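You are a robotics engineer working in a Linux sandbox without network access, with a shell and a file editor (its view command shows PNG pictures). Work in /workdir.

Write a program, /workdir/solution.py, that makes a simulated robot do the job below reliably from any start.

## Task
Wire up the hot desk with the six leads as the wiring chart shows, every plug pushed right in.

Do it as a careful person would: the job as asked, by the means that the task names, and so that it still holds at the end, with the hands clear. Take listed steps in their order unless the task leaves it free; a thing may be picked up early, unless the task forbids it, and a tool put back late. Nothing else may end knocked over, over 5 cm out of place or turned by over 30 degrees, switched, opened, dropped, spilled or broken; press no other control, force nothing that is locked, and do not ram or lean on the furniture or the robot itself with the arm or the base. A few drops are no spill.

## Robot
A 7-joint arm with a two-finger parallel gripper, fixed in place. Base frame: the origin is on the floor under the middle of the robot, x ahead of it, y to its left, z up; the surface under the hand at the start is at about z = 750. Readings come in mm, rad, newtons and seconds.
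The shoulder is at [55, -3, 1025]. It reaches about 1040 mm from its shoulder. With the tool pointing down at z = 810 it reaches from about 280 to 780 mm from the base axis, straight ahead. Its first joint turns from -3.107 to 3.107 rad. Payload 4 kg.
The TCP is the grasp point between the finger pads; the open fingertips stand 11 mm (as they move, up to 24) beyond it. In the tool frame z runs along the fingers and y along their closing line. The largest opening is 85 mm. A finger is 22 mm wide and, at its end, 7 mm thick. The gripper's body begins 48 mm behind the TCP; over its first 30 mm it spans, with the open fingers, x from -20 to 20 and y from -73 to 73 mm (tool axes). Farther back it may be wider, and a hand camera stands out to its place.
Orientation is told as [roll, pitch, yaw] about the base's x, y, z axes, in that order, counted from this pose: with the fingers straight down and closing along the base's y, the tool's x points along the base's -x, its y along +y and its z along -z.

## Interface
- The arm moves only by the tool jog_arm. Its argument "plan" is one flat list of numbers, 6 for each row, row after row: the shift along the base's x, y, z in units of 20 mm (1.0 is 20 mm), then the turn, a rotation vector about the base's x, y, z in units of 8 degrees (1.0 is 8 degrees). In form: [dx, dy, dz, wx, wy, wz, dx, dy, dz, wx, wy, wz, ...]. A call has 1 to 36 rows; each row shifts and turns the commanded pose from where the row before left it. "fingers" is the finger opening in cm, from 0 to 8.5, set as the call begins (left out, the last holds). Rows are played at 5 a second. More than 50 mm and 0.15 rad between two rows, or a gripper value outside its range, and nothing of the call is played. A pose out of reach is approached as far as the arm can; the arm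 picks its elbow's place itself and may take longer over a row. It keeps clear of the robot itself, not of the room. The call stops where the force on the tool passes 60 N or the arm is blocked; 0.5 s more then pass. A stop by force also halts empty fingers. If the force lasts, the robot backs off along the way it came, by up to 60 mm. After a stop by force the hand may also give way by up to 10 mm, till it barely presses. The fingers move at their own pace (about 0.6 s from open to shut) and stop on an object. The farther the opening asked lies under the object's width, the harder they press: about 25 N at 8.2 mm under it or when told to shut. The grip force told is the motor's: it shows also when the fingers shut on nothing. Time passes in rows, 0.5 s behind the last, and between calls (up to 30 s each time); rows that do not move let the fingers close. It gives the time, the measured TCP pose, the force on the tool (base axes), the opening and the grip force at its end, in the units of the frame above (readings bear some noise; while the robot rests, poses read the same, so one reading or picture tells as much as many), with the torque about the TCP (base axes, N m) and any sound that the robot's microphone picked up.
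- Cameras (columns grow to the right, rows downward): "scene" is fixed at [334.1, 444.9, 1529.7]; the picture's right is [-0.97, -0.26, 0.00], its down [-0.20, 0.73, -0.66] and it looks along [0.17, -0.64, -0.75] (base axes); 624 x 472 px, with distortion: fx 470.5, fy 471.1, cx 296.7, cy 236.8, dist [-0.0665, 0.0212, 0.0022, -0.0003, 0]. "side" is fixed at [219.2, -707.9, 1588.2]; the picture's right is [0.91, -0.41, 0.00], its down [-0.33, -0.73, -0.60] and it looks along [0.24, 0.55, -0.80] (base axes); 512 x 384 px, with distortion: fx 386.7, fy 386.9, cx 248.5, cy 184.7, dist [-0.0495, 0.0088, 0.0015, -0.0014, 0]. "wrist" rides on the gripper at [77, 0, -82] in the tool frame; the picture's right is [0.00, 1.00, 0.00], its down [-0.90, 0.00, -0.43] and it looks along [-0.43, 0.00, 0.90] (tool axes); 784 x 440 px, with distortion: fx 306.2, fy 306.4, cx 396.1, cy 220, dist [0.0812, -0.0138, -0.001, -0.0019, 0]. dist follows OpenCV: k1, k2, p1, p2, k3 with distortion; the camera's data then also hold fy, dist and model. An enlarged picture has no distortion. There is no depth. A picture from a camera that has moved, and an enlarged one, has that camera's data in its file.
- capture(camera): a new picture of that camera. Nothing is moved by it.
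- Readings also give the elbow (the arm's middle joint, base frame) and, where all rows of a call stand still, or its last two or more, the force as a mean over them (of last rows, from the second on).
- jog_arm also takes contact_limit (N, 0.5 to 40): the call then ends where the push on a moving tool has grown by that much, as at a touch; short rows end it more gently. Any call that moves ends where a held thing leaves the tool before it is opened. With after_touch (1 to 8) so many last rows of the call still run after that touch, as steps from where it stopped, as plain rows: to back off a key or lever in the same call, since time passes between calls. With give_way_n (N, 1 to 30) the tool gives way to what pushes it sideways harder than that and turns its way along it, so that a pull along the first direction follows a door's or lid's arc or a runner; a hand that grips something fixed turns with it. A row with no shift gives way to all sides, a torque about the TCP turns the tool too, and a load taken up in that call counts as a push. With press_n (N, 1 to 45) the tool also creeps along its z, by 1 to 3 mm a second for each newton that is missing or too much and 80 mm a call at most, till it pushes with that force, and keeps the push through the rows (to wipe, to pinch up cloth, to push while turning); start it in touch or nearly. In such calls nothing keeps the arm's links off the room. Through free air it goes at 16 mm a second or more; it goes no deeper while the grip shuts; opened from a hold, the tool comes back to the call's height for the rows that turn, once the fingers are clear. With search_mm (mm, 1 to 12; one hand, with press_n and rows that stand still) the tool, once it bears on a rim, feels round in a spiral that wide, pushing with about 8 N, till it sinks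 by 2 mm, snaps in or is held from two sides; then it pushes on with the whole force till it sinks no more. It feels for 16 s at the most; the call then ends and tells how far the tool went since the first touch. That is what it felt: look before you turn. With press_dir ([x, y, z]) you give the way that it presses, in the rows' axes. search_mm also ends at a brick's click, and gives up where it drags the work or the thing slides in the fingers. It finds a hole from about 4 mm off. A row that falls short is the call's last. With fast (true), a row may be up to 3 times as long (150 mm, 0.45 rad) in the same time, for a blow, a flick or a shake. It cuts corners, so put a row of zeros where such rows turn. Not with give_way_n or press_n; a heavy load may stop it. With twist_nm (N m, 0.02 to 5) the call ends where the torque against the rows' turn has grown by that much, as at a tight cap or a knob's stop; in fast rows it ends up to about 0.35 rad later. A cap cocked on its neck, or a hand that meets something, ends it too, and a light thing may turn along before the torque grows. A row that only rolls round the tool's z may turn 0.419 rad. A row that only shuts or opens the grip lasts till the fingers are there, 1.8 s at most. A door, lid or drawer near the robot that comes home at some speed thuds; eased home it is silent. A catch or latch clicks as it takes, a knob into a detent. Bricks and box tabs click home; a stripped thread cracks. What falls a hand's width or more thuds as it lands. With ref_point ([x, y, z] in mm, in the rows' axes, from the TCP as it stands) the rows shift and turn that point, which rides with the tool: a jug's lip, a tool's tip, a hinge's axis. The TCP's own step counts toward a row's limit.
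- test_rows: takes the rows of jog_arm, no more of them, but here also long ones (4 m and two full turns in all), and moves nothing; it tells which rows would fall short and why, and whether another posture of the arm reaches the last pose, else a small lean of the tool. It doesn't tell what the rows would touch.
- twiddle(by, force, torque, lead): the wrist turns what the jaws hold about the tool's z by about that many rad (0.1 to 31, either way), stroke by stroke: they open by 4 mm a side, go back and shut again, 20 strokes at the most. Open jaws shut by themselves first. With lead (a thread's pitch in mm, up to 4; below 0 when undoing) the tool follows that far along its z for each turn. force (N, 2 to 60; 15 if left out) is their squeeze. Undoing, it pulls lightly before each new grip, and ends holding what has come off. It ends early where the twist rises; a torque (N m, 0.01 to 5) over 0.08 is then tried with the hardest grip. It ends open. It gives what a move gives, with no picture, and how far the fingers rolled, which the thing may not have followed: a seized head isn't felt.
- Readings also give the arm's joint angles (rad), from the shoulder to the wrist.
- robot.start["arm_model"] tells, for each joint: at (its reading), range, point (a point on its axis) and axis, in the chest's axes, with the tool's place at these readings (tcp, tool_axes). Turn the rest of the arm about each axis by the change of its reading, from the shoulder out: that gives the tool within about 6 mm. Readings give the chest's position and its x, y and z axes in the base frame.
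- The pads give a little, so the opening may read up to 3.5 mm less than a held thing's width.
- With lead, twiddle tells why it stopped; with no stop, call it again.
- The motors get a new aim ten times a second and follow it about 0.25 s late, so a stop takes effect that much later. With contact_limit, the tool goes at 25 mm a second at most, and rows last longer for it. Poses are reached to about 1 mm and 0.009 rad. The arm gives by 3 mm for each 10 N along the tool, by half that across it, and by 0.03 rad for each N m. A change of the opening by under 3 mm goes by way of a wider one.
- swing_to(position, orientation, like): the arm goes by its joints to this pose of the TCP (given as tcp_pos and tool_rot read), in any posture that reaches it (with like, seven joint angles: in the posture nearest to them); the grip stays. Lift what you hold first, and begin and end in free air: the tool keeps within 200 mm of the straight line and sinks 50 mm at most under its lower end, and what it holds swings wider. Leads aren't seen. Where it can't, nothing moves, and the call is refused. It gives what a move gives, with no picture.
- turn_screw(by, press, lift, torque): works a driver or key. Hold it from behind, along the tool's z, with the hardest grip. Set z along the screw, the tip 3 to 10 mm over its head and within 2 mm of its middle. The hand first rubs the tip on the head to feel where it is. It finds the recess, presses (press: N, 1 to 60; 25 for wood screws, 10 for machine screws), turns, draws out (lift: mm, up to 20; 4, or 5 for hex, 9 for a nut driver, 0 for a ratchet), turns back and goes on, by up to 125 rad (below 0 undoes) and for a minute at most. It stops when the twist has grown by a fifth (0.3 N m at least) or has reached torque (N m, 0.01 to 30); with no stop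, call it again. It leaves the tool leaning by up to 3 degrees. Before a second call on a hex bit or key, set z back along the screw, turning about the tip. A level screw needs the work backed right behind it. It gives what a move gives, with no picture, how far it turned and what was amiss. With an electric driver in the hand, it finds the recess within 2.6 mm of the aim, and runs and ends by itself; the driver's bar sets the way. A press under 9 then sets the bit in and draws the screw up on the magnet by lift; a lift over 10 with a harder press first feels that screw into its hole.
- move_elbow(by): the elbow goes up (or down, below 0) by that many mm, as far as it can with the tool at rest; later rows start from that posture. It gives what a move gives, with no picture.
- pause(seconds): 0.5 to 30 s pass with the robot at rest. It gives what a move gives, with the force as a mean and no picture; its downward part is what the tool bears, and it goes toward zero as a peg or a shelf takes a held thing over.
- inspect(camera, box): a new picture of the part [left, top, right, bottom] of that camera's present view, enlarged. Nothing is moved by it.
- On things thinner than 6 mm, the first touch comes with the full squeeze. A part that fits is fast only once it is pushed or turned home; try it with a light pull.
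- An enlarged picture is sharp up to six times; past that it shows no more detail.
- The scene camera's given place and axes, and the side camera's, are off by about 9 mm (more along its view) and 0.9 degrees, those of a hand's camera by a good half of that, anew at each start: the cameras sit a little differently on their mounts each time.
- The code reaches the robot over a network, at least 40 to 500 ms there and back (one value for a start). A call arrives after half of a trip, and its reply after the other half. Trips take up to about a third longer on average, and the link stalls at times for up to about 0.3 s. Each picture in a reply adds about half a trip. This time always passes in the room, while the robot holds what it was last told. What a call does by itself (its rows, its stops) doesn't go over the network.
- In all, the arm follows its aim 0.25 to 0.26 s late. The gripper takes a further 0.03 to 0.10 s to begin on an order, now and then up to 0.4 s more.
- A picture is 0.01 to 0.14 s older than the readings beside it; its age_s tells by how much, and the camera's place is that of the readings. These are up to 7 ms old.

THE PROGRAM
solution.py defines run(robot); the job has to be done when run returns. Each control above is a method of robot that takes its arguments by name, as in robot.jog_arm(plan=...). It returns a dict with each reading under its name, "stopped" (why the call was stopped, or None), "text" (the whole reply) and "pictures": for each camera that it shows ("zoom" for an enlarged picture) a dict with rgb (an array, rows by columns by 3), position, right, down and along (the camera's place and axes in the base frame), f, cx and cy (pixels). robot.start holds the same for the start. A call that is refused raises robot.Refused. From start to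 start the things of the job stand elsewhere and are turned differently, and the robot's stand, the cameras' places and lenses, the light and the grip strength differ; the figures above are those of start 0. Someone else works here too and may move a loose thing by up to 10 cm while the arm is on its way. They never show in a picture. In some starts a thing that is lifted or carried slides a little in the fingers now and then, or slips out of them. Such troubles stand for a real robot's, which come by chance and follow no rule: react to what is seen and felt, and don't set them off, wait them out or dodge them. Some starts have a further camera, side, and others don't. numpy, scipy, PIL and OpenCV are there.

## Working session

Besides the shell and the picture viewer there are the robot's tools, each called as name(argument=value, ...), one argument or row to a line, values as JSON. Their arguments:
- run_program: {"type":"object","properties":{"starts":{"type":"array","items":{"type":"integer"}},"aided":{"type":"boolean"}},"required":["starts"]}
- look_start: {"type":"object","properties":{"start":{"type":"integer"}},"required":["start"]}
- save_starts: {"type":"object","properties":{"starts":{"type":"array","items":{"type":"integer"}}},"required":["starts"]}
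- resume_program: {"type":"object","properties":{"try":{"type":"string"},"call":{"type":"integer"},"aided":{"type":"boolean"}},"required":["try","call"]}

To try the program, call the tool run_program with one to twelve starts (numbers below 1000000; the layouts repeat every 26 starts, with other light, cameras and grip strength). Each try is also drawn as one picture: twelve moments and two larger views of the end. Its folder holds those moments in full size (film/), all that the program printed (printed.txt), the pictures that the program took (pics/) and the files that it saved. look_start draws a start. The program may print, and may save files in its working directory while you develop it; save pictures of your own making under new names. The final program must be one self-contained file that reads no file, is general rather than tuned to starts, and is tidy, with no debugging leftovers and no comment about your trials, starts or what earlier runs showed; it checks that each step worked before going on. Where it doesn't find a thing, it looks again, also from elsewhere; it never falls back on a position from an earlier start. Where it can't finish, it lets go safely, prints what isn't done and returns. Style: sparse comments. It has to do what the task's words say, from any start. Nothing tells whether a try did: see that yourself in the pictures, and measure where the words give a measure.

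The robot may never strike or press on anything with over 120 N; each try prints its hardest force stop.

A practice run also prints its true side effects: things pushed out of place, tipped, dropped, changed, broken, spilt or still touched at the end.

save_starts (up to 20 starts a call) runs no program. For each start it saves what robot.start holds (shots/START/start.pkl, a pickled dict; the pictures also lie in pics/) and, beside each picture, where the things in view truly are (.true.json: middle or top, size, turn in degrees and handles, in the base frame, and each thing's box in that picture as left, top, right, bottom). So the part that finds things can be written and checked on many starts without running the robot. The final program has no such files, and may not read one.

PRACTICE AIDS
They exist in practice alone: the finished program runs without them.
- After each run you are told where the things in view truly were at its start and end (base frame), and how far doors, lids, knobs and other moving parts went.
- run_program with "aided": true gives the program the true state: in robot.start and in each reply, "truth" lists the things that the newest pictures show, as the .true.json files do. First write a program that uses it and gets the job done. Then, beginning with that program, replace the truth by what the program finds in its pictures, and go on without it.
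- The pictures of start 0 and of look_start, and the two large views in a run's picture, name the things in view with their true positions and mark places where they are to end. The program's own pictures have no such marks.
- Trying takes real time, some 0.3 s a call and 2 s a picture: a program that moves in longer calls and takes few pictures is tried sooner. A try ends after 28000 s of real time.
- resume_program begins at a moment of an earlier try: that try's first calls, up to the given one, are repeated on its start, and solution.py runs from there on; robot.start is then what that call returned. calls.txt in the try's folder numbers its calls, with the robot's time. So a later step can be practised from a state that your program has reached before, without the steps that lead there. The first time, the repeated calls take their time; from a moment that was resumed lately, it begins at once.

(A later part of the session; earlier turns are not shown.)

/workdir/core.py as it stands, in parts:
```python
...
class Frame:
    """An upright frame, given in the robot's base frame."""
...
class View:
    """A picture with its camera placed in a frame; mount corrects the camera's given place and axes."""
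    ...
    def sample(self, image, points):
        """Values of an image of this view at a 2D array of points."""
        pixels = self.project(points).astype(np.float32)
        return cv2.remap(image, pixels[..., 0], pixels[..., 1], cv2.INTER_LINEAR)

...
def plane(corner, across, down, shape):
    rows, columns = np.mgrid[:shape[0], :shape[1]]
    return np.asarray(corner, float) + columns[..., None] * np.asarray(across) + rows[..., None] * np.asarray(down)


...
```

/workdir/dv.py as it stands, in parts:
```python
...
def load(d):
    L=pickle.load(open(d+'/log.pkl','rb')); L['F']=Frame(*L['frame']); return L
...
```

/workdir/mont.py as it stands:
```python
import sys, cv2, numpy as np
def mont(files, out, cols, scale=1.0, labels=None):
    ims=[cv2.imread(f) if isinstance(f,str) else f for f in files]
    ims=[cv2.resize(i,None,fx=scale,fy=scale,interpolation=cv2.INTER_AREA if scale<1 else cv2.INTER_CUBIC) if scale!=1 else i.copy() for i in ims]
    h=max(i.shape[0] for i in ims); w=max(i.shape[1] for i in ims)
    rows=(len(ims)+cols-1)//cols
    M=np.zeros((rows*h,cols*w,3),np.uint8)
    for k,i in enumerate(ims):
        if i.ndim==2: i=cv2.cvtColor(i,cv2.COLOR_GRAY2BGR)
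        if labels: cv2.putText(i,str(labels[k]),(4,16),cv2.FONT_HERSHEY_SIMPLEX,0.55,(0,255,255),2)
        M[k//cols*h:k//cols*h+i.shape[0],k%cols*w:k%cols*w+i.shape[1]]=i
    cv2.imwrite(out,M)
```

```bash
cd /workdir && python3 - <<'E'
import re
L=[l.split() for l in open('runs/049_start518327/calls.txt')]
s=''
prev=None
out=[]
for l in L:
    n,t,_,c=l[:4]
    out.append((int(n),float(t),c))
# compress
i=0;res=[]
while i<len(out):
    j=i
    # runs of move+capture
    k=0
    while j+1<len(out) and out[j][2] in('jog_arm','swing_to') and out[j+1][2]=='capture':
        j+=2;k+=1
    if k:
        res.append(f"[{out[i][0]}@{out[i][1]:.0f} pics x{k}]"); i=j
    else:
        j=i
        while j<len(out) and not(j+1<len(out) and out[j+1][2]=='capture'): j+=1
        if j==i: j+=1
        res.append(f"{j-i} moves"); i=j
print(' '.join(res))
E
ls runs/049_start518327/pics | sed -n '1,40p' | tr '\n' ' '; ls runs/049_start518327/film
```

```text
1 moves [2@17 pics x14] 8 moves [38@88 pics x4] 8 moves [54@123 pics x4] 5 moves [67@147 pics x4] 7 moves [82@181 pics x4] 11 moves [101@219 pics x4] 6 moves [115@248 pics x4] 8 moves [131@283 pics x4] 7 moves [146@315 pics x4] 7 moves [161@351 pics x4] 8 moves [177@388 pics x4] 8 moves [193@423 pics x4] 9 moves [210@456 pics x4] 8 moves [226@491 pics x4] 7 moves [241@527 pics x4] 6 moves [255@556 pics x4] 6 moves [269@582 pics x4] 8 moves [285@618 pics x4] 6 moves [299@643 pics x4] 6 moves [313@670 pics x4] 6 moves [327@695 pics x4] 6 moves [341@722 pics x4] 6 moves [355@748 pics x4] 6 moves [369@776 pics x4] 6 moves [383@803 pics x4] 6 moves [397@830 pics x4] 5 moves [410@855 pics x4] 6 moves [424@882 pics x4] 6 moves [438@910 pics x4] 4 moves [450@934 pics x4] 4 moves [462@958 pics x4] 6 moves [476@996 pics x4] 6 moves [490@1024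 pics x4] 14 moves [512@1069 pics x4] 4 moves [524@1090 pics x4] 4 moves [536@1113 pics x4] 5 moves [549@1141 pics x4] 6 moves [563@1173 pics x4] 5 moves [576@1201 pics x4] 5 moves [589@1228 pics x4] 5 moves [602@1257 pics x4] 4 moves [614@1283 pics x4] 5 moves [627@1310 pics x4] 4 moves [639@1332 pics x4] 5 moves [652@1362 pics x4] 5 moves [665@1390 pics x4] 5 moves [678@1419 pics x4] 5 moves [691@1447 pics x4] 5 moves [704@1475 pics x4] 4 moves [716@1498 pics x4] 4 moves [728@1521 pics x4] 5 moves [741@1547 pics x4] 5 moves [754@1575 pics x4] 3 moves [765@1594 pics x4] 16 moves [789@1640 pics x4] 10 moves [807@1676 pics x4] 60 moves [875@1816 pics x4]
000_scene.json 000_scene.png 000_side.json 000_side.png 000_wrist.json 000_wrist.png 004_wrist.json 004_wrist.png 006_wrist.json 006_wrist.png 009_wrist.json 009_wrist.png 011_wrist.json 011_wrist.png 014_wrist.json 014_wrist.png 016_wrist.json 016_wrist.png 019_wrist.json 019_wrist.png 021_wrist.json 021_wrist.png 024_wrist.json 024_wrist.png 026_wrist.json 026_wrist.png 029_wrist.json 029_wrist.png 031_wrist.json 031_wrist.png 033_wrist.json 033_wrist.png 036_wrist.json 036_wrist.png 050_wrist.json 050_wrist.png 053_wrist.json 053_wrist.png 055_wrist.json 055_wrist.png 00_0s.png
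01_65s.png
02_108s.png
03_186s.png
04_295s.png
05_413s.png
06_635s.png
07_830s.png
08_1024s.png
09_1271s.png
10_1487s.png
11_1822s.png
```

```bash
cd /workdir && sed -n 1,50p solution.py && python3 - <<'E'
import glob,cv2,numpy as np
from mont import mont
fs=sorted(glob.glob('runs/049_start518327/pics/*_wrist.png'),key=lambda f:int(f.split('/')[-1].split('_')[0]))
print(len(fs))
sv=fs[11:]
import json
groups=[sv[i:i+4] for i in range(0,len(sv),4)]
import solution as S, pickle
fr=pickle.load(open('true_frames.pkl','rb'))[518327%26]
print(fr)
F=S.Frame(*fr)
ims=[];labs=[]
def pic(f):
    d=json.load(open(f[:-4]+'.json')); d['rgb']=cv2.imread(f)[...,::-1].copy(); return d
for k,g in enumerate(groups):
    vs=[S.View(pic(f),F) for f in g]
    v=min(vs,key=lambda v:abs(v.eye[1]-170))
    pts=S.plane([10,330,8],[0,-1,0],[-1,0,0],(250,330))
    t=v.sample(v.rgb,pts)
    ims.append(np.ascontiguousarray(np.clip(t[...,::-1].astype(float)*1.3,0,255).astype(np.uint8))); labs.append(str(k))
mont(ims[:20],'m1.png',4,1.0,labs[:20])
mont(ims[20:40],'m2.png',4,1.0,labs[20:40])
mont(ims[40:],'m3.png',4,1.0,labs[40:])
E
```

```text
"""Wires up the hot desk: six leads, twelve plugs.

The devices' sizes and the wiring chart are written down below; where the rail of devices and the leads
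are comes from the pictures. Work is done in the rail's frame: x goes into the devices' front, y runs to
the left along it from the dock's USB socket, z is the height over the desk. Lengths are in mm, angles
in degrees.
"""
import itertools
from collections import namedtuple
from functools import cached_property, lru_cache

import cv2
import numpy as np
from scipy.ndimage import gaussian_filter1d, map_coordinates, maximum_filter1d
from scipy.optimize import least_squares
from scipy.spatial import cKDTree
from scipy.spatial.transform import Rotation

DESK_Z = 750.0
SOCKET_Z = 42.4

# body width and height, tip length, width and height, cord radius, round or not
Kind = namedtuple("Kind", "width height tip tip_w tip_h cord round")
POWER = Kind(12, 12, 10, 5.5, 5.5, 2.0, True)
NETWORK = Kind(14, 12, 13, 11.7, 8, 2.5, False)
USB = Kind(16, 10, 9, 12, 4.5, 2.0, False)
AUDIO = Kind(10, 10, 14, 3.5, 3.5, 1.75, True)
VIDEO = Kind(20, 11, 9, 14, 4.5, 2.5, False)
BODY, SLEEVE = 28.0, 10.0

# place along the rail, kind, on a white device or not
SOCKETS = {
    "PHONE NET": (395, NETWORK, False), "PHONE PC": (335, NETWORK, False),
    "OUTLET DATA": (226, NETWORK, True), "OUTLET POWER": (174, POWER, True),
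    "DOCK POWER": (100, POWER, False), "DOCK LAN": (50, NETWORK, False),
    "DOCK USB": (0, USB, False), "DOCK AUDIO": (-50, AUDIO, False),
    "DOCK VIDEO": (-100, VIDEO, False), "READER USB": (-173, USB, True),
    "SPEAKER AUDIO": (-253, AUDIO, False), "MONITOR VIDEO": (-350, VIDEO, False),
}
# the wiring chart, each lead's left socket first
CHART = {
    "black": ("OUTLET POWER", "DOCK POWER"), "blue": ("PHONE NET", "OUTLET DATA"),
    "yellow": ("PHONE PC", "DOCK LAN"), "white": ("DOCK USB", "READER USB"),
    "green": ("DOCK AUDIO", "SPEAKER AUDIO"), "red": ("DOCK VIDEO", "MONITOR VIDEO"),
}
KIND = {colour: SOCKETS[ends[0]][1] for colour, ends in CHART.items()}
COLOUR = {name: colour for colour, ends in CHART.items() for name in ends}

UP = np.array([0.0, 0.0, 1.0])
FINGERS_DOWN = np.diag([-1.0, 1.0, -1.0])
239
(np.float64(305.61052506984424), np.float64(-481.93965729525786), np.float64(749.935735651677), np.float64(-45.010372351712))
```

View /workdir/m1.png

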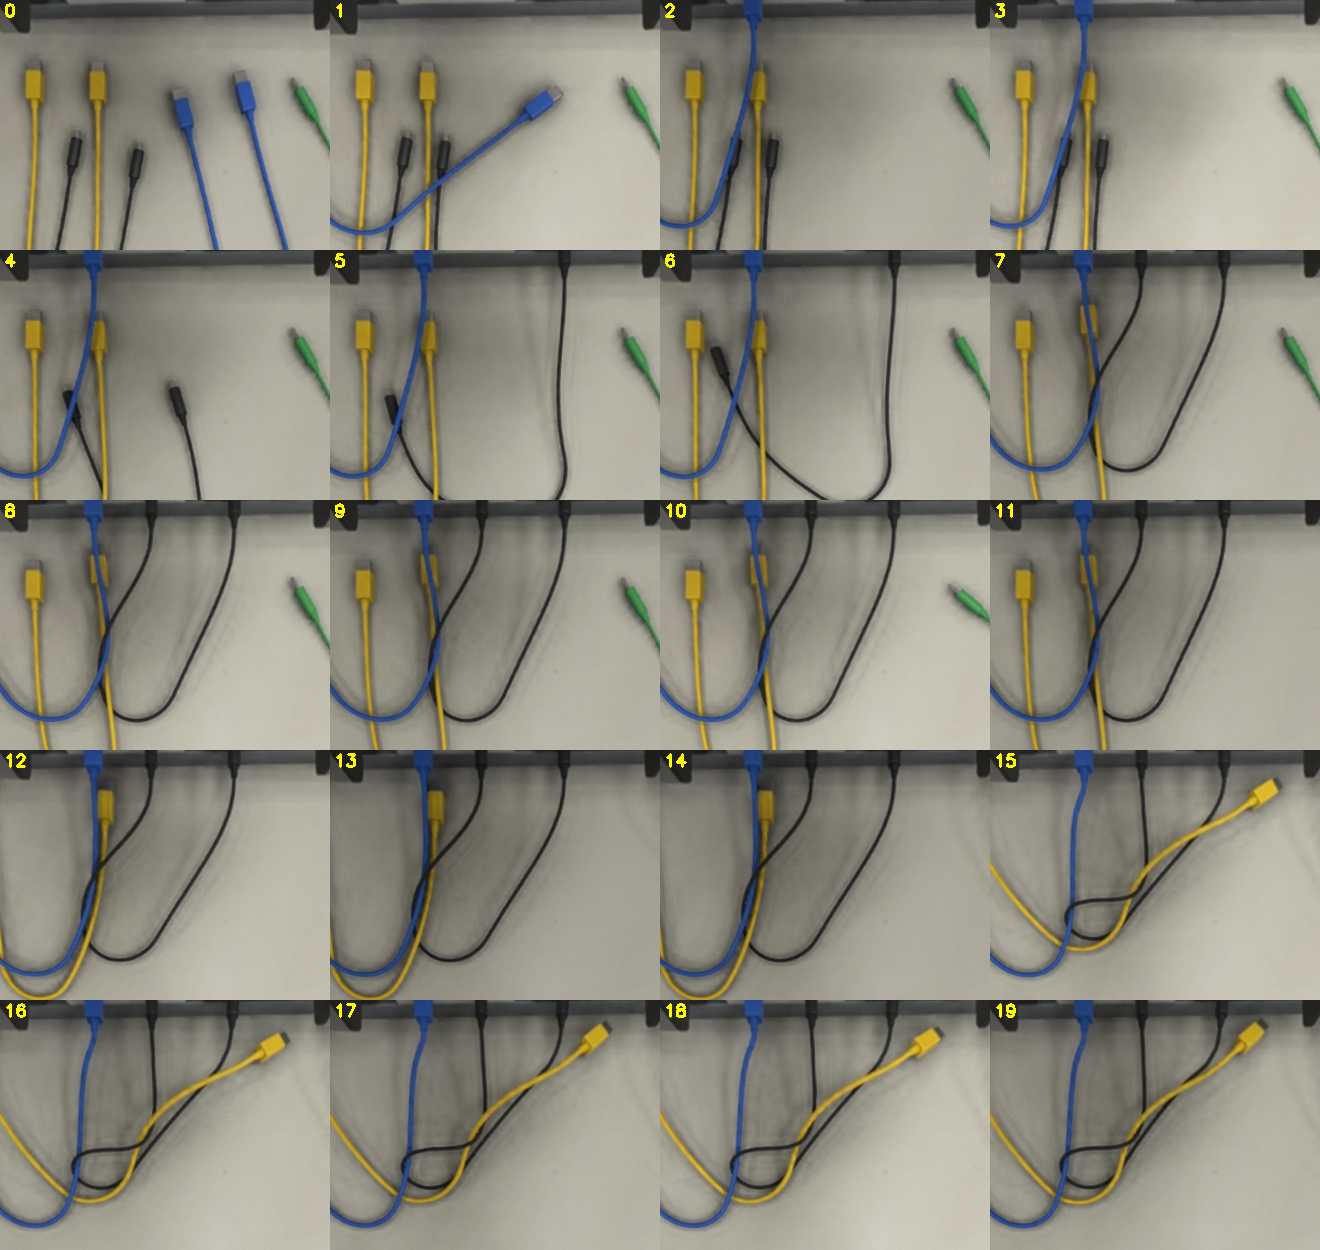

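View /workdir/m2.png

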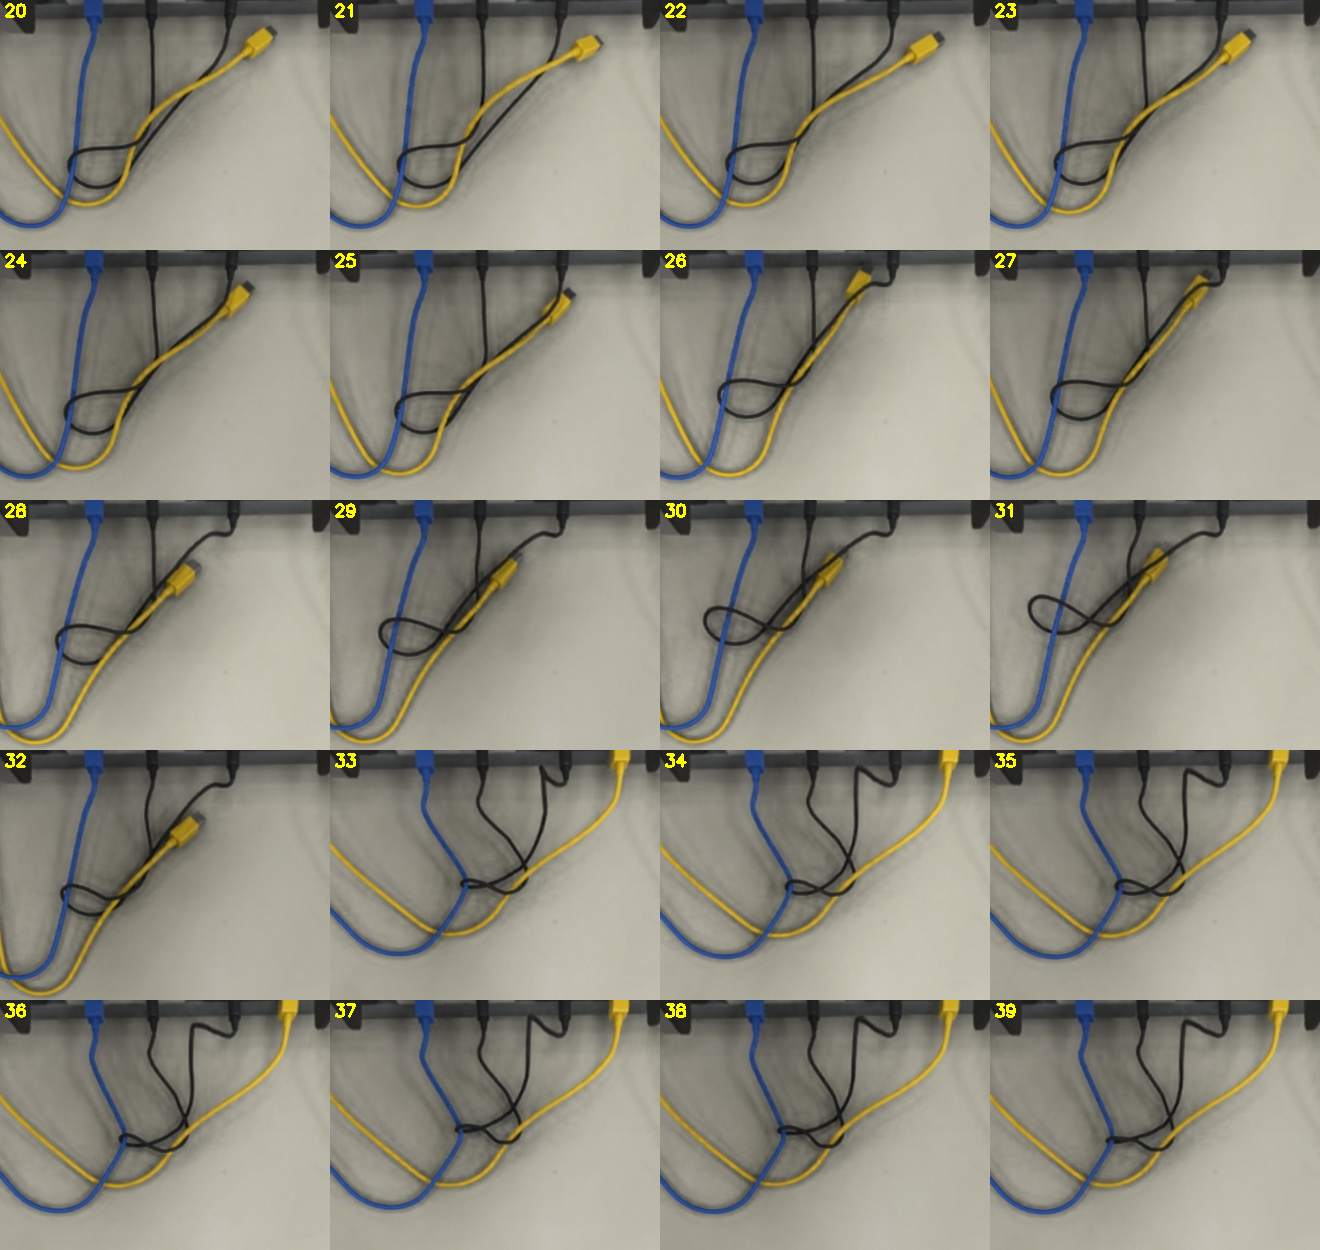

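View /workdir/m3.png

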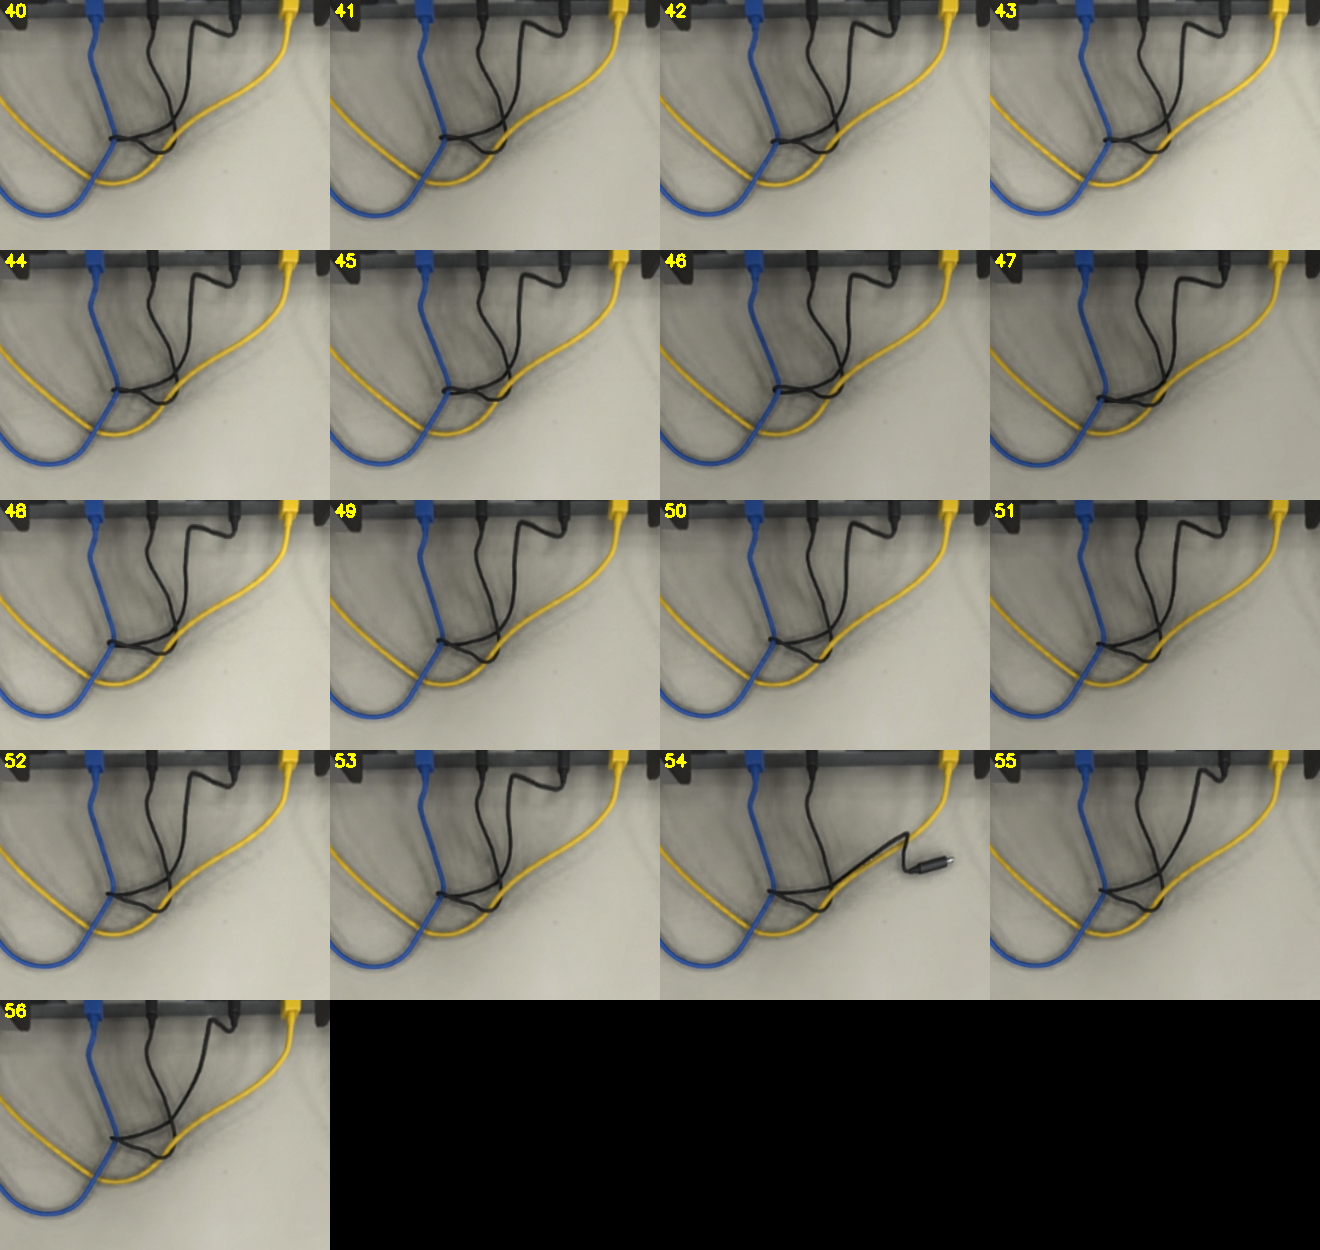

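```bash
cd /workdir && sed -n 272,615p solution.py
```

```text
Plug = namedtuple("Plug", "colour centre yaw score course", defaults=[0.0, None])
DESK_FRONT, DESK_BACK, DESK_RIGHT, DESK_LEFT = -326.0, -8.0, -560.0, 600.0
CORD_HEIGHTS = np.arange(3, 47, 3.5)
SURE, LIKELY, FAINT = 0.62, 0.35, 0.22


def desk_colour(view):
    """What the bare desk would look like at each pixel."""
    points = grid(np.arange(-300, -10, 6), np.arange(DESK_RIGHT, DESK_LEFT, 6), [0])
    columns, rows = view.project(points[view.sees(points)]).astype(int).T
    seen = view.rgb[rows, columns].astype(np.float32)
    seen = seen[seen.mean(1) > 0.6 * np.percentile(seen.mean(1), 80)]
    small = cv2.resize(view.rgb, None, fx=0.25, fy=0.25, interpolation=cv2.INTER_AREA).astype(np.float32) + 1
    desk = np.broadcast_to(np.median(seen, 0), small.shape)
    for slack in (0.4, 0.2, 0.12, 0.08):
        off = np.log(small / desk)
        bare = ((np.abs(off.mean(2)) < slack) & (np.ptp(off, axis=2) < 0.15)).astype(np.float32)[..., None] + 1e-4
        blend = np.where(bare > 0.5, small, desk) * bare
        desk = cv2.GaussianBlur(blend, (0, 0), 6) / cv2.GaussianBlur(bare, (0, 0), 6)[..., None]
    return cv2.resize(desk, view.rgb.shape[1::-1])


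def tints(ratio):
    """For each lead, how much of its colour (0 to 1) is in a picture divided by the desk's colour."""
    r, g, b = cv2.split(ratio)
    top, low = np.maximum(np.maximum(r, g), b), np.minimum(np.minimum(r, g), b)
    level = np.maximum(top, 0.45)
    maps = {"red": (r - np.maximum(g, b)) / level / 0.6, "green": (g - np.maximum(r, b)) / level / 0.37,
            "blue": (b - np.maximum(r, g)) / level / 0.43, "yellow": (np.minimum(r, g) - b) / level / 0.58,
            "black": (0.6 - top) / 0.22 - 4 * np.clip(top - low - 0.1, 0, 1)}
    # in shade or glare, white is no lighter than the desk but still bluer
    bluish = np.minimum((cv2.GaussianBlur(maps["blue"], (0, 0), 0.7) - 0.025) / 0.055, (low - 0.8) / 0.15)
    maps["blue"][low > 0.9] = 0
    bluish[cv2.dilate(maps["blue"], np.ones((9, 9))) > 0.3] = 0
    maps["white"] = np.maximum((low - 1.03) / 0.15, bluish)
    return {colour: np.clip(tint * 1.15 - 0.15, 0, 1) for colour, tint in maps.items()}


@lru_cache(maxsize=None)
def plug_stencil(kind, yaw, cell, slant=(0, 0)):
    """Weights that sum a top view of a lead's colour to about 1 on a plug's body and to much less elsewhere.

    slant is how far the plug's height drags its outline out, lengthwise and crosswise."""
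    n = int(32 / cell)
    ahead, left = np.moveaxis(plane([-n * cell, -n * cell, 0], [0, cell, 0], [cell, 0, 0], (2 * n + 1,) * 2)
                              @ turn(yaw), -1, 0)[:2]

    def patch(x0, x1, y0, y1):
        soft = [np.clip(d / cell + 0.5, 0, 1) for d in (ahead - x0, x1 - ahead, abs(left) - y0, y1 - abs(left))]
        weights = np.prod(soft, 0)
        return weights / weights.sum()

    half, side = np.array([BODY, kind.width]) / 2 + np.multiply(slant, (0.6, 0.3) if kind.round else (0.7, 0.8))
    return (0.25 * patch(-half, half, -9, 2.5) + 0.6 * patch(-half, half, 2.5, side)
            + 0.15 * patch(-half - 14, -half, -9, 2) - 0.4 * patch(-half, half, side, side + 6)
            - 0.1 * patch(half, half + 10, -9, 3) - 0.25 * patch(half, half + 10, 3, side + 1)
            - 0.15 * patch(-half - 12, -half, 4.5, side + 4)).astype(np.float32)


def block(xs, ys, zs, spacing):
    return grid(*[np.linspace(low, high, int((high - low) / spacing) + 2) for low, high in (xs, ys, zs)])


def plug_parts(plug):
    """Points that fill a plug's body, its sleeve and its tip."""
    kind, half = KIND[plug.colour], BODY / 2
    parts = (((-half, half), kind.width, kind.height), ((-half - SLEEVE, -half), 7, 7),
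             ((half, half + kind.tip), kind.tip_w, kind.tip_h))
    return [plug.centre + block(xs, (-w / 2, w / 2), (-h / 2, h / 2), 5) @ turn(plug.yaw).T for xs, w, h in parts]


def covers(plug, points, length, width):
    """Whether points lie within a length and a width of a plug's centre, seen from above."""
    return np.all(np.abs((points - plug.centre) @ turn(plug.yaw))[..., :2] < [length, width], -1)


class TopView:
    """A view's tints cast on the desk, at a pixel for each millimetre."""
    CORNER = np.array([DESK_FRONT, DESK_RIGHT])

    def __init__(self, view):
        self.eye = view.eye
        shape = int(DESK_BACK - DESK_FRONT), int(DESK_LEFT - DESK_RIGHT)
        pixels = view.project(plane([*self.CORNER, 0], [0, 1, 0], [1, 0, 0], shape)).astype(np.float32)
        ratio = (view.rgb / desk_colour(view)).astype(np.float32)
        self.maps = tints(cv2.remap(ratio, pixels, None, cv2.INTER_LINEAR, borderValue=(0.9, 0.9, 0.9)))
        self.maps["any"] = np.max(list(self.maps.values()), 0)
        self.maps["seen"] = cv2.remap(np.ones(ratio.shape[:2], np.float32), pixels, None, cv2.INTER_NEAREST)

    def cast(self, points):
        """The pixels on which points fall."""
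        spread = self.eye[2] / (self.eye[2] - points[..., 2:])
        spots = self.eye[:2] + (points[..., :2] - self.eye[:2]) * spread - self.CORNER
        return np.ascontiguousarray(spots[..., ::-1], np.float32)

    def sees(self, point):
        return map_coordinates(self.maps["seen"], self.cast(point)[::-1, None], order=0)[0] > 0.5

    def rays(self, colour):
        """Points, at each of the cords' heights, that this view shows in a colour."""
        spots = np.argwhere(self.maps[colour][::2, ::2] > 0.5)[:5000] * 2 + self.CORNER
        share = CORD_HEIGHTS[:, None, None] / self.eye[2]
        return np.c_[spots, np.zeros(len(spots))] * (1 - share) + self.eye * share

    def erase(self, colours, points):
        hull = cv2.convexHull(np.round(self.cast(points)).astype(np.int32))
        for colour in colours:
            cv2.polylines(cv2.fillConvexPoly(self.maps[colour], hull, 0), [hull], True, 0, 5)


class Survey:
    """The desk in front of the rail as several views of the hand camera show it."""

    def __init__(self, views):
        self.tops = [TopView(view) for view in views]
        self.plans = {}

    def shown(self, colour, points, covered=True):
        """How surely the two nearest views show a colour at a 2D array of points.

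        With covered, another lead may hide it in one of them."""
        casts = [top.cast(points) for top in self.tops]
        own, other, seen = (np.array([cv2.remap(top.maps[name], cast, None, cv2.INTER_LINEAR)
                                      for top, cast in zip(self.tops, casts)]) for name in (colour, "any", "seen"))
        away = [np.hypot(points[..., 0] - top.eye[0], points[..., 1] - top.eye[1]) for top in self.tops]
        pair = np.argsort(np.where(seen > 0.5, away, 1e6), 0)[:2]
        own, other, seen = (np.take_along_axis(values, pair, 0) for values in (own, other, seen))
        return np.minimum(own.max(0), np.where(seen > 0.5, other if covered else own, 1).min(0))

    def cloud(self, colour):
        """Points that a colour fills."""
        rays = np.concatenate([top.rays(colour) for top in self.tops] + [np.zeros((len(CORD_HEIGHTS), 1, 3))], 1)
        points = rays[self.shown(colour, rays, covered=False) > 0.5]
        return points[np.unique(np.round(points / 1.5).astype(int) @ [1 << 24, 1 << 12, 1], return_index=True)[1]]

    def on_plan(self, colour, spots):
        """How much of a colour is over spots on the desk, counting most for what lies low."""
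        if colour not in self.plans:
            points, plan = self.cloud(colour), np.zeros_like(self.tops[0].maps["seen"])
            cells = np.clip(np.round(points[:, :2] - TopView.CORNER).astype(int), 0, np.array(plan.shape) - 1)
            np.maximum.at(plan, tuple(cells.T), np.interp(points[:, 2], [4, 10], [1, 0.7]))
            self.plans[colour] = cv2.GaussianBlur(cv2.dilate(plan, np.ones((3, 3))), (0, 0), 1.3)
        return map_coordinates(self.plans[colour], (spots - TopView.CORNER).T, order=1)

    def trace(self, plug, length):
        """The course of the cord behind a plug: for each 5 mm its x, y, heading and how well it is seen."""
        start = plug.centre[:2] - heading(plug.yaw)[:2] * (BODY / 2 + 3)
        paths, merits, bends = np.r_[start, plug.yaw, 1.0][None, None], np.zeros(1), np.arange(-12, 13, 3.0)
        for _ in range(int(length / 5)):
            yaws = (paths[:, -1, 2:3] + bends).ravel()
            parents = np.repeat(np.arange(len(paths)), len(bends))
            spots = paths[parents, -1, :2] - 5 * np.c_[np.cos(np.radians(yaws)), np.sin(np.radians(yaws))]
            seen = self.on_plan(plug.colour, spots)
            merits = merits[parents] + seen - np.tile(bends / 22, len(paths)) ** 2
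            order = np.argsort(-merits)
            cells = np.round(np.c_[spots, yaws / 4][order]).astype(int) @ [1 << 24, 1 << 12, 1]
            best = order[np.sort(np.unique(cells, return_index=True)[1])[:100]]
            paths = np.concatenate([paths[parents[best]], np.c_[spots, yaws, seen][best, None]], 1)
            merits = merits[best]
        return paths[0, 1:]

    def refine(self, plug):
        """The best fit near a rough find."""
        kind, reach, middle = KIND[plug.colour], 5, plug.centre.copy()
        rays = np.array([top.eye - middle for top in self.tops]) @ turn(plug.yaw)
        slant = np.abs(rays[:, :2] / rays[:, 2:]).min(0) * kind.height / 2
        if plug.colour == "white":
            slant, middle[2] = slant * 0, middle[2] + 0.45 * kind.height
        stencil, fits = plug_stencil(kind, 0, 1.0, tuple(np.round(slant * 2) / 2)), []
        n = len(stencil) // 2 + reach
        square = plane([-n, -n, 0], [0, 1, 0], [1, 0, 0], (2 * n + 1,) * 2)
        local = self.shown(plug.colour, square + middle)
        for yaw in plug.yaw + np.arange(-12, 13, 1.5):
            pixels = np.ascontiguousarray((square @ turn(yaw).T + n)[..., 1::-1], np.float32)
            score = cv2.matchTemplate(cv2.remap(local, pixels, None, cv2.INTER_LINEAR), stencil, cv2.TM_CCORR)
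            i, j = np.array(np.unravel_index(score[1:-1, 1:-1].argmax(), (2 * reach - 1,) * 2)) + 1
            fine = np.clip([peak_offset(*score[i - 1:i + 2, j]), peak_offset(*score[i, j - 1:j + 2])], -1, 1)
            centre = plug.centre + turn(yaw) @ np.r_[fine + [i, j] - reach, 0]
            fits.append(Plug(plug.colour, centre, wrap(yaw), float(score[i, j])))
        return max(fits, key=lambda fit: fit.score)

    def judge(self, rough):
        """Fits a plug, and turns it so that its cord leaves at the back. A cord at neither or both ends scores low."""
        plug = self.refine(rough)
        both = [plug, plug._replace(yaw=plug.yaw + 180)]
        tails = [min(self.trace(way, 55)[2:, 3].mean() / 0.6, 1) for way in both]
        if tails[1] > tails[0] + 0.2:
            plug, tails = self.refine(both[1]), tails[::-1]
        doubt = 0.5 * max(0.6 - tails[0], 0) + np.interp(plug.score, [0.55, 0.7], [0.4, 0.1]) * tails[1] ** 2
        ahead = plug.centre + heading(plug.yaw) * 45
        in_view = any(top.sees(ahead) for top in self.tops) or ahead[0] > DESK_BACK - 20
        return plug._replace(score=float(plug.score - doubt - 0.4 * (not in_view and plug.score < SURE)))

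    def plugs(self, colour, count):
        """As many of a lead's likeliest loose plugs as are asked for and found, best first."""
        kind, cell, yaws, found = KIND[colour], 2.0, range(-180, 180, 10), []
        z = kind.height / 2
        corner = [DESK_FRONT, DESK_RIGHT, z + 0.45 * kind.height * (colour == "white")]
        points = plane(corner, [0, cell, 0], [cell, 0, 0], np.array(self.tops[0].maps["seen"].shape) // 2)
        top = self.shown(colour, points)
        scores = np.array([cv2.filter2D(top, -1, plug_stencil(kind, yaw, cell), borderType=cv2.BORDER_CONSTANT)
                           for yaw in yaws])
        score = scores.max(0)
        for _ in range(12):
            i, j = np.unravel_index(score.argmax(), score.shape)
            if score[i, j] < FAINT or sum(plug.score > SURE for plug in found) >= count:
                break
            found.append(self.judge(Plug(colour, np.r_[points[i, j, :2], z], yaws[scores[:, i, j].argmax()])))
            score[covers(found[-1], points, 30, 10)] = -1
            score[max(i - 3, 0):i + 4, max(j - 3, 0):j + 4] = -1
        best = []
        for plug in sorted(found, key=lambda plug: -plug.score):
            if plug.score > FAINT and not any(covers(other, plug.centre, 45 if plug.score < SURE else 25, 9)
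                                              for other in best):
                best.append(plug)
        return [plug._replace(course=self.trace(plug, 160)) for plug in best[:count]]

    def recall(self, plug):
        """A plug that was seen at the last look and is hidden now, if its cord still runs up to there and ends."""
        course, beyond = self.trace(plug, 160), self.trace(plug._replace(yaw=plug.yaw + 180), 55)
        there = course[:24, 3].mean() > 0.35 and beyond[2:, 3].mean() < 0.4
        return plug._replace(score=0.3, course=course) if there else None

    def far_end(self, plug):
        """A guess at a lead's other plug, from where the cord behind this one is last seen; it scores 0."""
        course = self.trace(plug, 420)
        course = course[np.argmax(np.cumsum(course[:, 3] - 0.3))::-1] + [0, 0, 180, 0]
        if len(course) < 20:
            return None
        centre = np.r_[course[0, :2], KIND[plug.colour].height / 2]
        return Plug(plug.colour, centre, wrap(course[2, 2]), 0.0, course[4:36])

    def lying_on(self, plug):
        """The colours of the leads that lie across the cord behind a plug."""
        course = plug.course[:np.argmax(np.cumsum(plug.course[:, 3] - 0.3)) + 2]
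        spots = np.linspace(course[:-1, :2], course[1:, :2], 5, endpoint=False).reshape(-1, 1, 2)
        around = grid(np.arange(-6, 7, 1.5), np.arange(-6, 7, 1.5), [3])
        points, near = np.pad(spots, [(0, 0), (0, 0), (0, 1)]) + around, np.linalg.norm(around[:, :2], axis=1) < 2
        top = min(self.tops, key=lambda top: abs(top.eye[1] - points[..., 1].mean()))
        seen = {colour: cv2.remap(top.maps[colour], top.cast(points), None, cv2.INTER_LINEAR) for colour in CHART}
        own = seen.pop(plug.colour)[:, near].max(1)
        hidden = own < 0.6 * np.median(own)
        return {colour for colour, tint in seen.items() if np.sum(hidden & (tint.max(1) > 0.5)) > 1}

    def filled(self, name, sag):
        """How surely the right cord comes out of a socket, sagging by no more than so much."""
        points = grid(np.arange(-56, -43, 2), SOCKETS[name][0] + np.arange(-8, 9), 44 - np.arange(0, sag + 3, 2))
        return self.shown(COLOUR[name], points.reshape(7, -1, 3)).max(1).mean()

    def cords(self, plugs):
        """For each colour, the points that its cord fills; the plugs are erased from the views for this."""
        for top, plug in itertools.product(self.tops, plugs):
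            body, sleeve, tip = plug_parts(plug)
            top.erase([plug.colour], body)
            top.erase([plug.colour], sleeve)
            top.erase(["black", "white"], tip)
        return {colour: self.cloud(colour) for colour in CHART}


# ---------------------------------------------------------------- the hand's shape

PAD, FINGERTIP, FINGER = 11.0, 23.7, 7.0
# x, y and z ranges of the rail, its devices, the phone, the speaker, the screen and the chart
FIXTURES = np.array([
    [[-4, 200], [-411, 461], [0, 20]], [[0, 200], [-395, 443], [0, 84]],
    [[30, 200], [277, 443], [0, 110]], [[5, 200], [380, 443], [0, 140]],
    [[0, 200], [-288, -218], [0, 150]], [[90, 200], [-570, -130], [0, 700]], [[150, 400], [-570, 600], [0, 700]],
], float)


def hand_parts(opening):
    """The x, y and z ranges of the boxes that make up one half of the hand, in the tool's frame."""
    gap = opening / 2
    return np.array([((-PAD, PAD), (gap, gap + FINGER), (5, FINGERTIP)), ((-13, 13), (gap, gap + 16), (-15, 5)),
                     ((-16, 16), (gap, gap + 32), (-35, -15)), ((-20, 20), (0, 68), (-78, -45)),
                     ((-52, 45), (0, 45), (-310, -76)), ((45, 83), (0, 45), (-100, -81))])


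@lru_cache(maxsize=None)
def hand_points(opening):
    half = np.vstack([block(*part, 14) for part in hand_parts(opening)])
    return np.vstack([half, half * [1, -1, 1]])


def clears_fixtures(place, axes, opening):
    """Whether the hand keeps off the fixtures and the desk."""
    points = (place + hand_points(opening) @ axes.T)[:, None]
    inside = (points > FIXTURES[..., 0] - 1.5) & (points < FIXTURES[..., 1] + 1.5)
    return not inside.all(2).any() and points[..., 2].min() > -1


def clears_points(points, place, axes, opening):
    """Whether the hand keeps off points as it comes down along its fingers and closes them."""
    x, y, z = ((points - place) @ axes).T[..., None]
    limits = hand_parts(opening)[..., 1] + 1
    return not np.any((abs(x) < limits[:, 0]) & (abs(y) < limits[:, 1]) & (z < limits[:, 2]))


def pinch_pose(place, yaw, lean):
    """The tool's pose with the fingertips just over the desk and their front edge at a place on it."""
    sin, cos = np.sin(np.radians(lean)), np.cos(np.radians(lean))
    tcp = np.r_[place[:2], 0.8 + PAD * abs(sin) + FINGERTIP * cos] - heading(yaw) * (PAD * cos + FINGERTIP * sin)
    return tcp, hand(yaw, lean)


def tilted(place, axes, pivot, angle):
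    """A pose that leans back by so much more, about a pivot."""
    spin = turn(pitch=angle)
    return pivot + spin @ (place - pivot), spin @ axes


def grasp_pose(plug, lean, back=0):
    return pinch_pose(plug.centre + heading(plug.yaw) * (BODY / 2 - 4.5 - back), plug.yaw, lean)


def room(points, half_sizes):
    """How far points keep from a rectangle round the origin, leaving out a few stray ones."""
    gaps = np.max(np.abs(points[:, :2]) - half_sizes, 1)
    return np.partition(np.r_[gaps, [99.0] * 4], 3)[3]


def finger_room(points, place, axes, opening):
    """How far points keep from the way that the fingers come down and close."""
    return room((points - place) @ axes, [PAD, opening / 2 + FINGER])


class Hold:
    """Where a plug's centre and axes lie in the tool's frame."""

    def __init__(self, plug, place, axes):
        # the fingers centre the plug and line it up with themselves
        across = np.cross(UP, np.cross(axes[:, 1], UP))
        self.centre = (plug.centre - place) @ axes * [1, 0, 1]
        self.axes = axes.T @ turn(np.degrees(np.arctan2(-across[0], across[1])))

    def tool_pose(self, centre, yaw=0.0):
        axes = turn(yaw) @ self.axes.T
        return np.asarray(centre, float) - axes @ self.centre, axes

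    def plug_centre(self, place, axes):
        return place + axes @ self.centre


# ---------------------------------------------------------------- the arm
```

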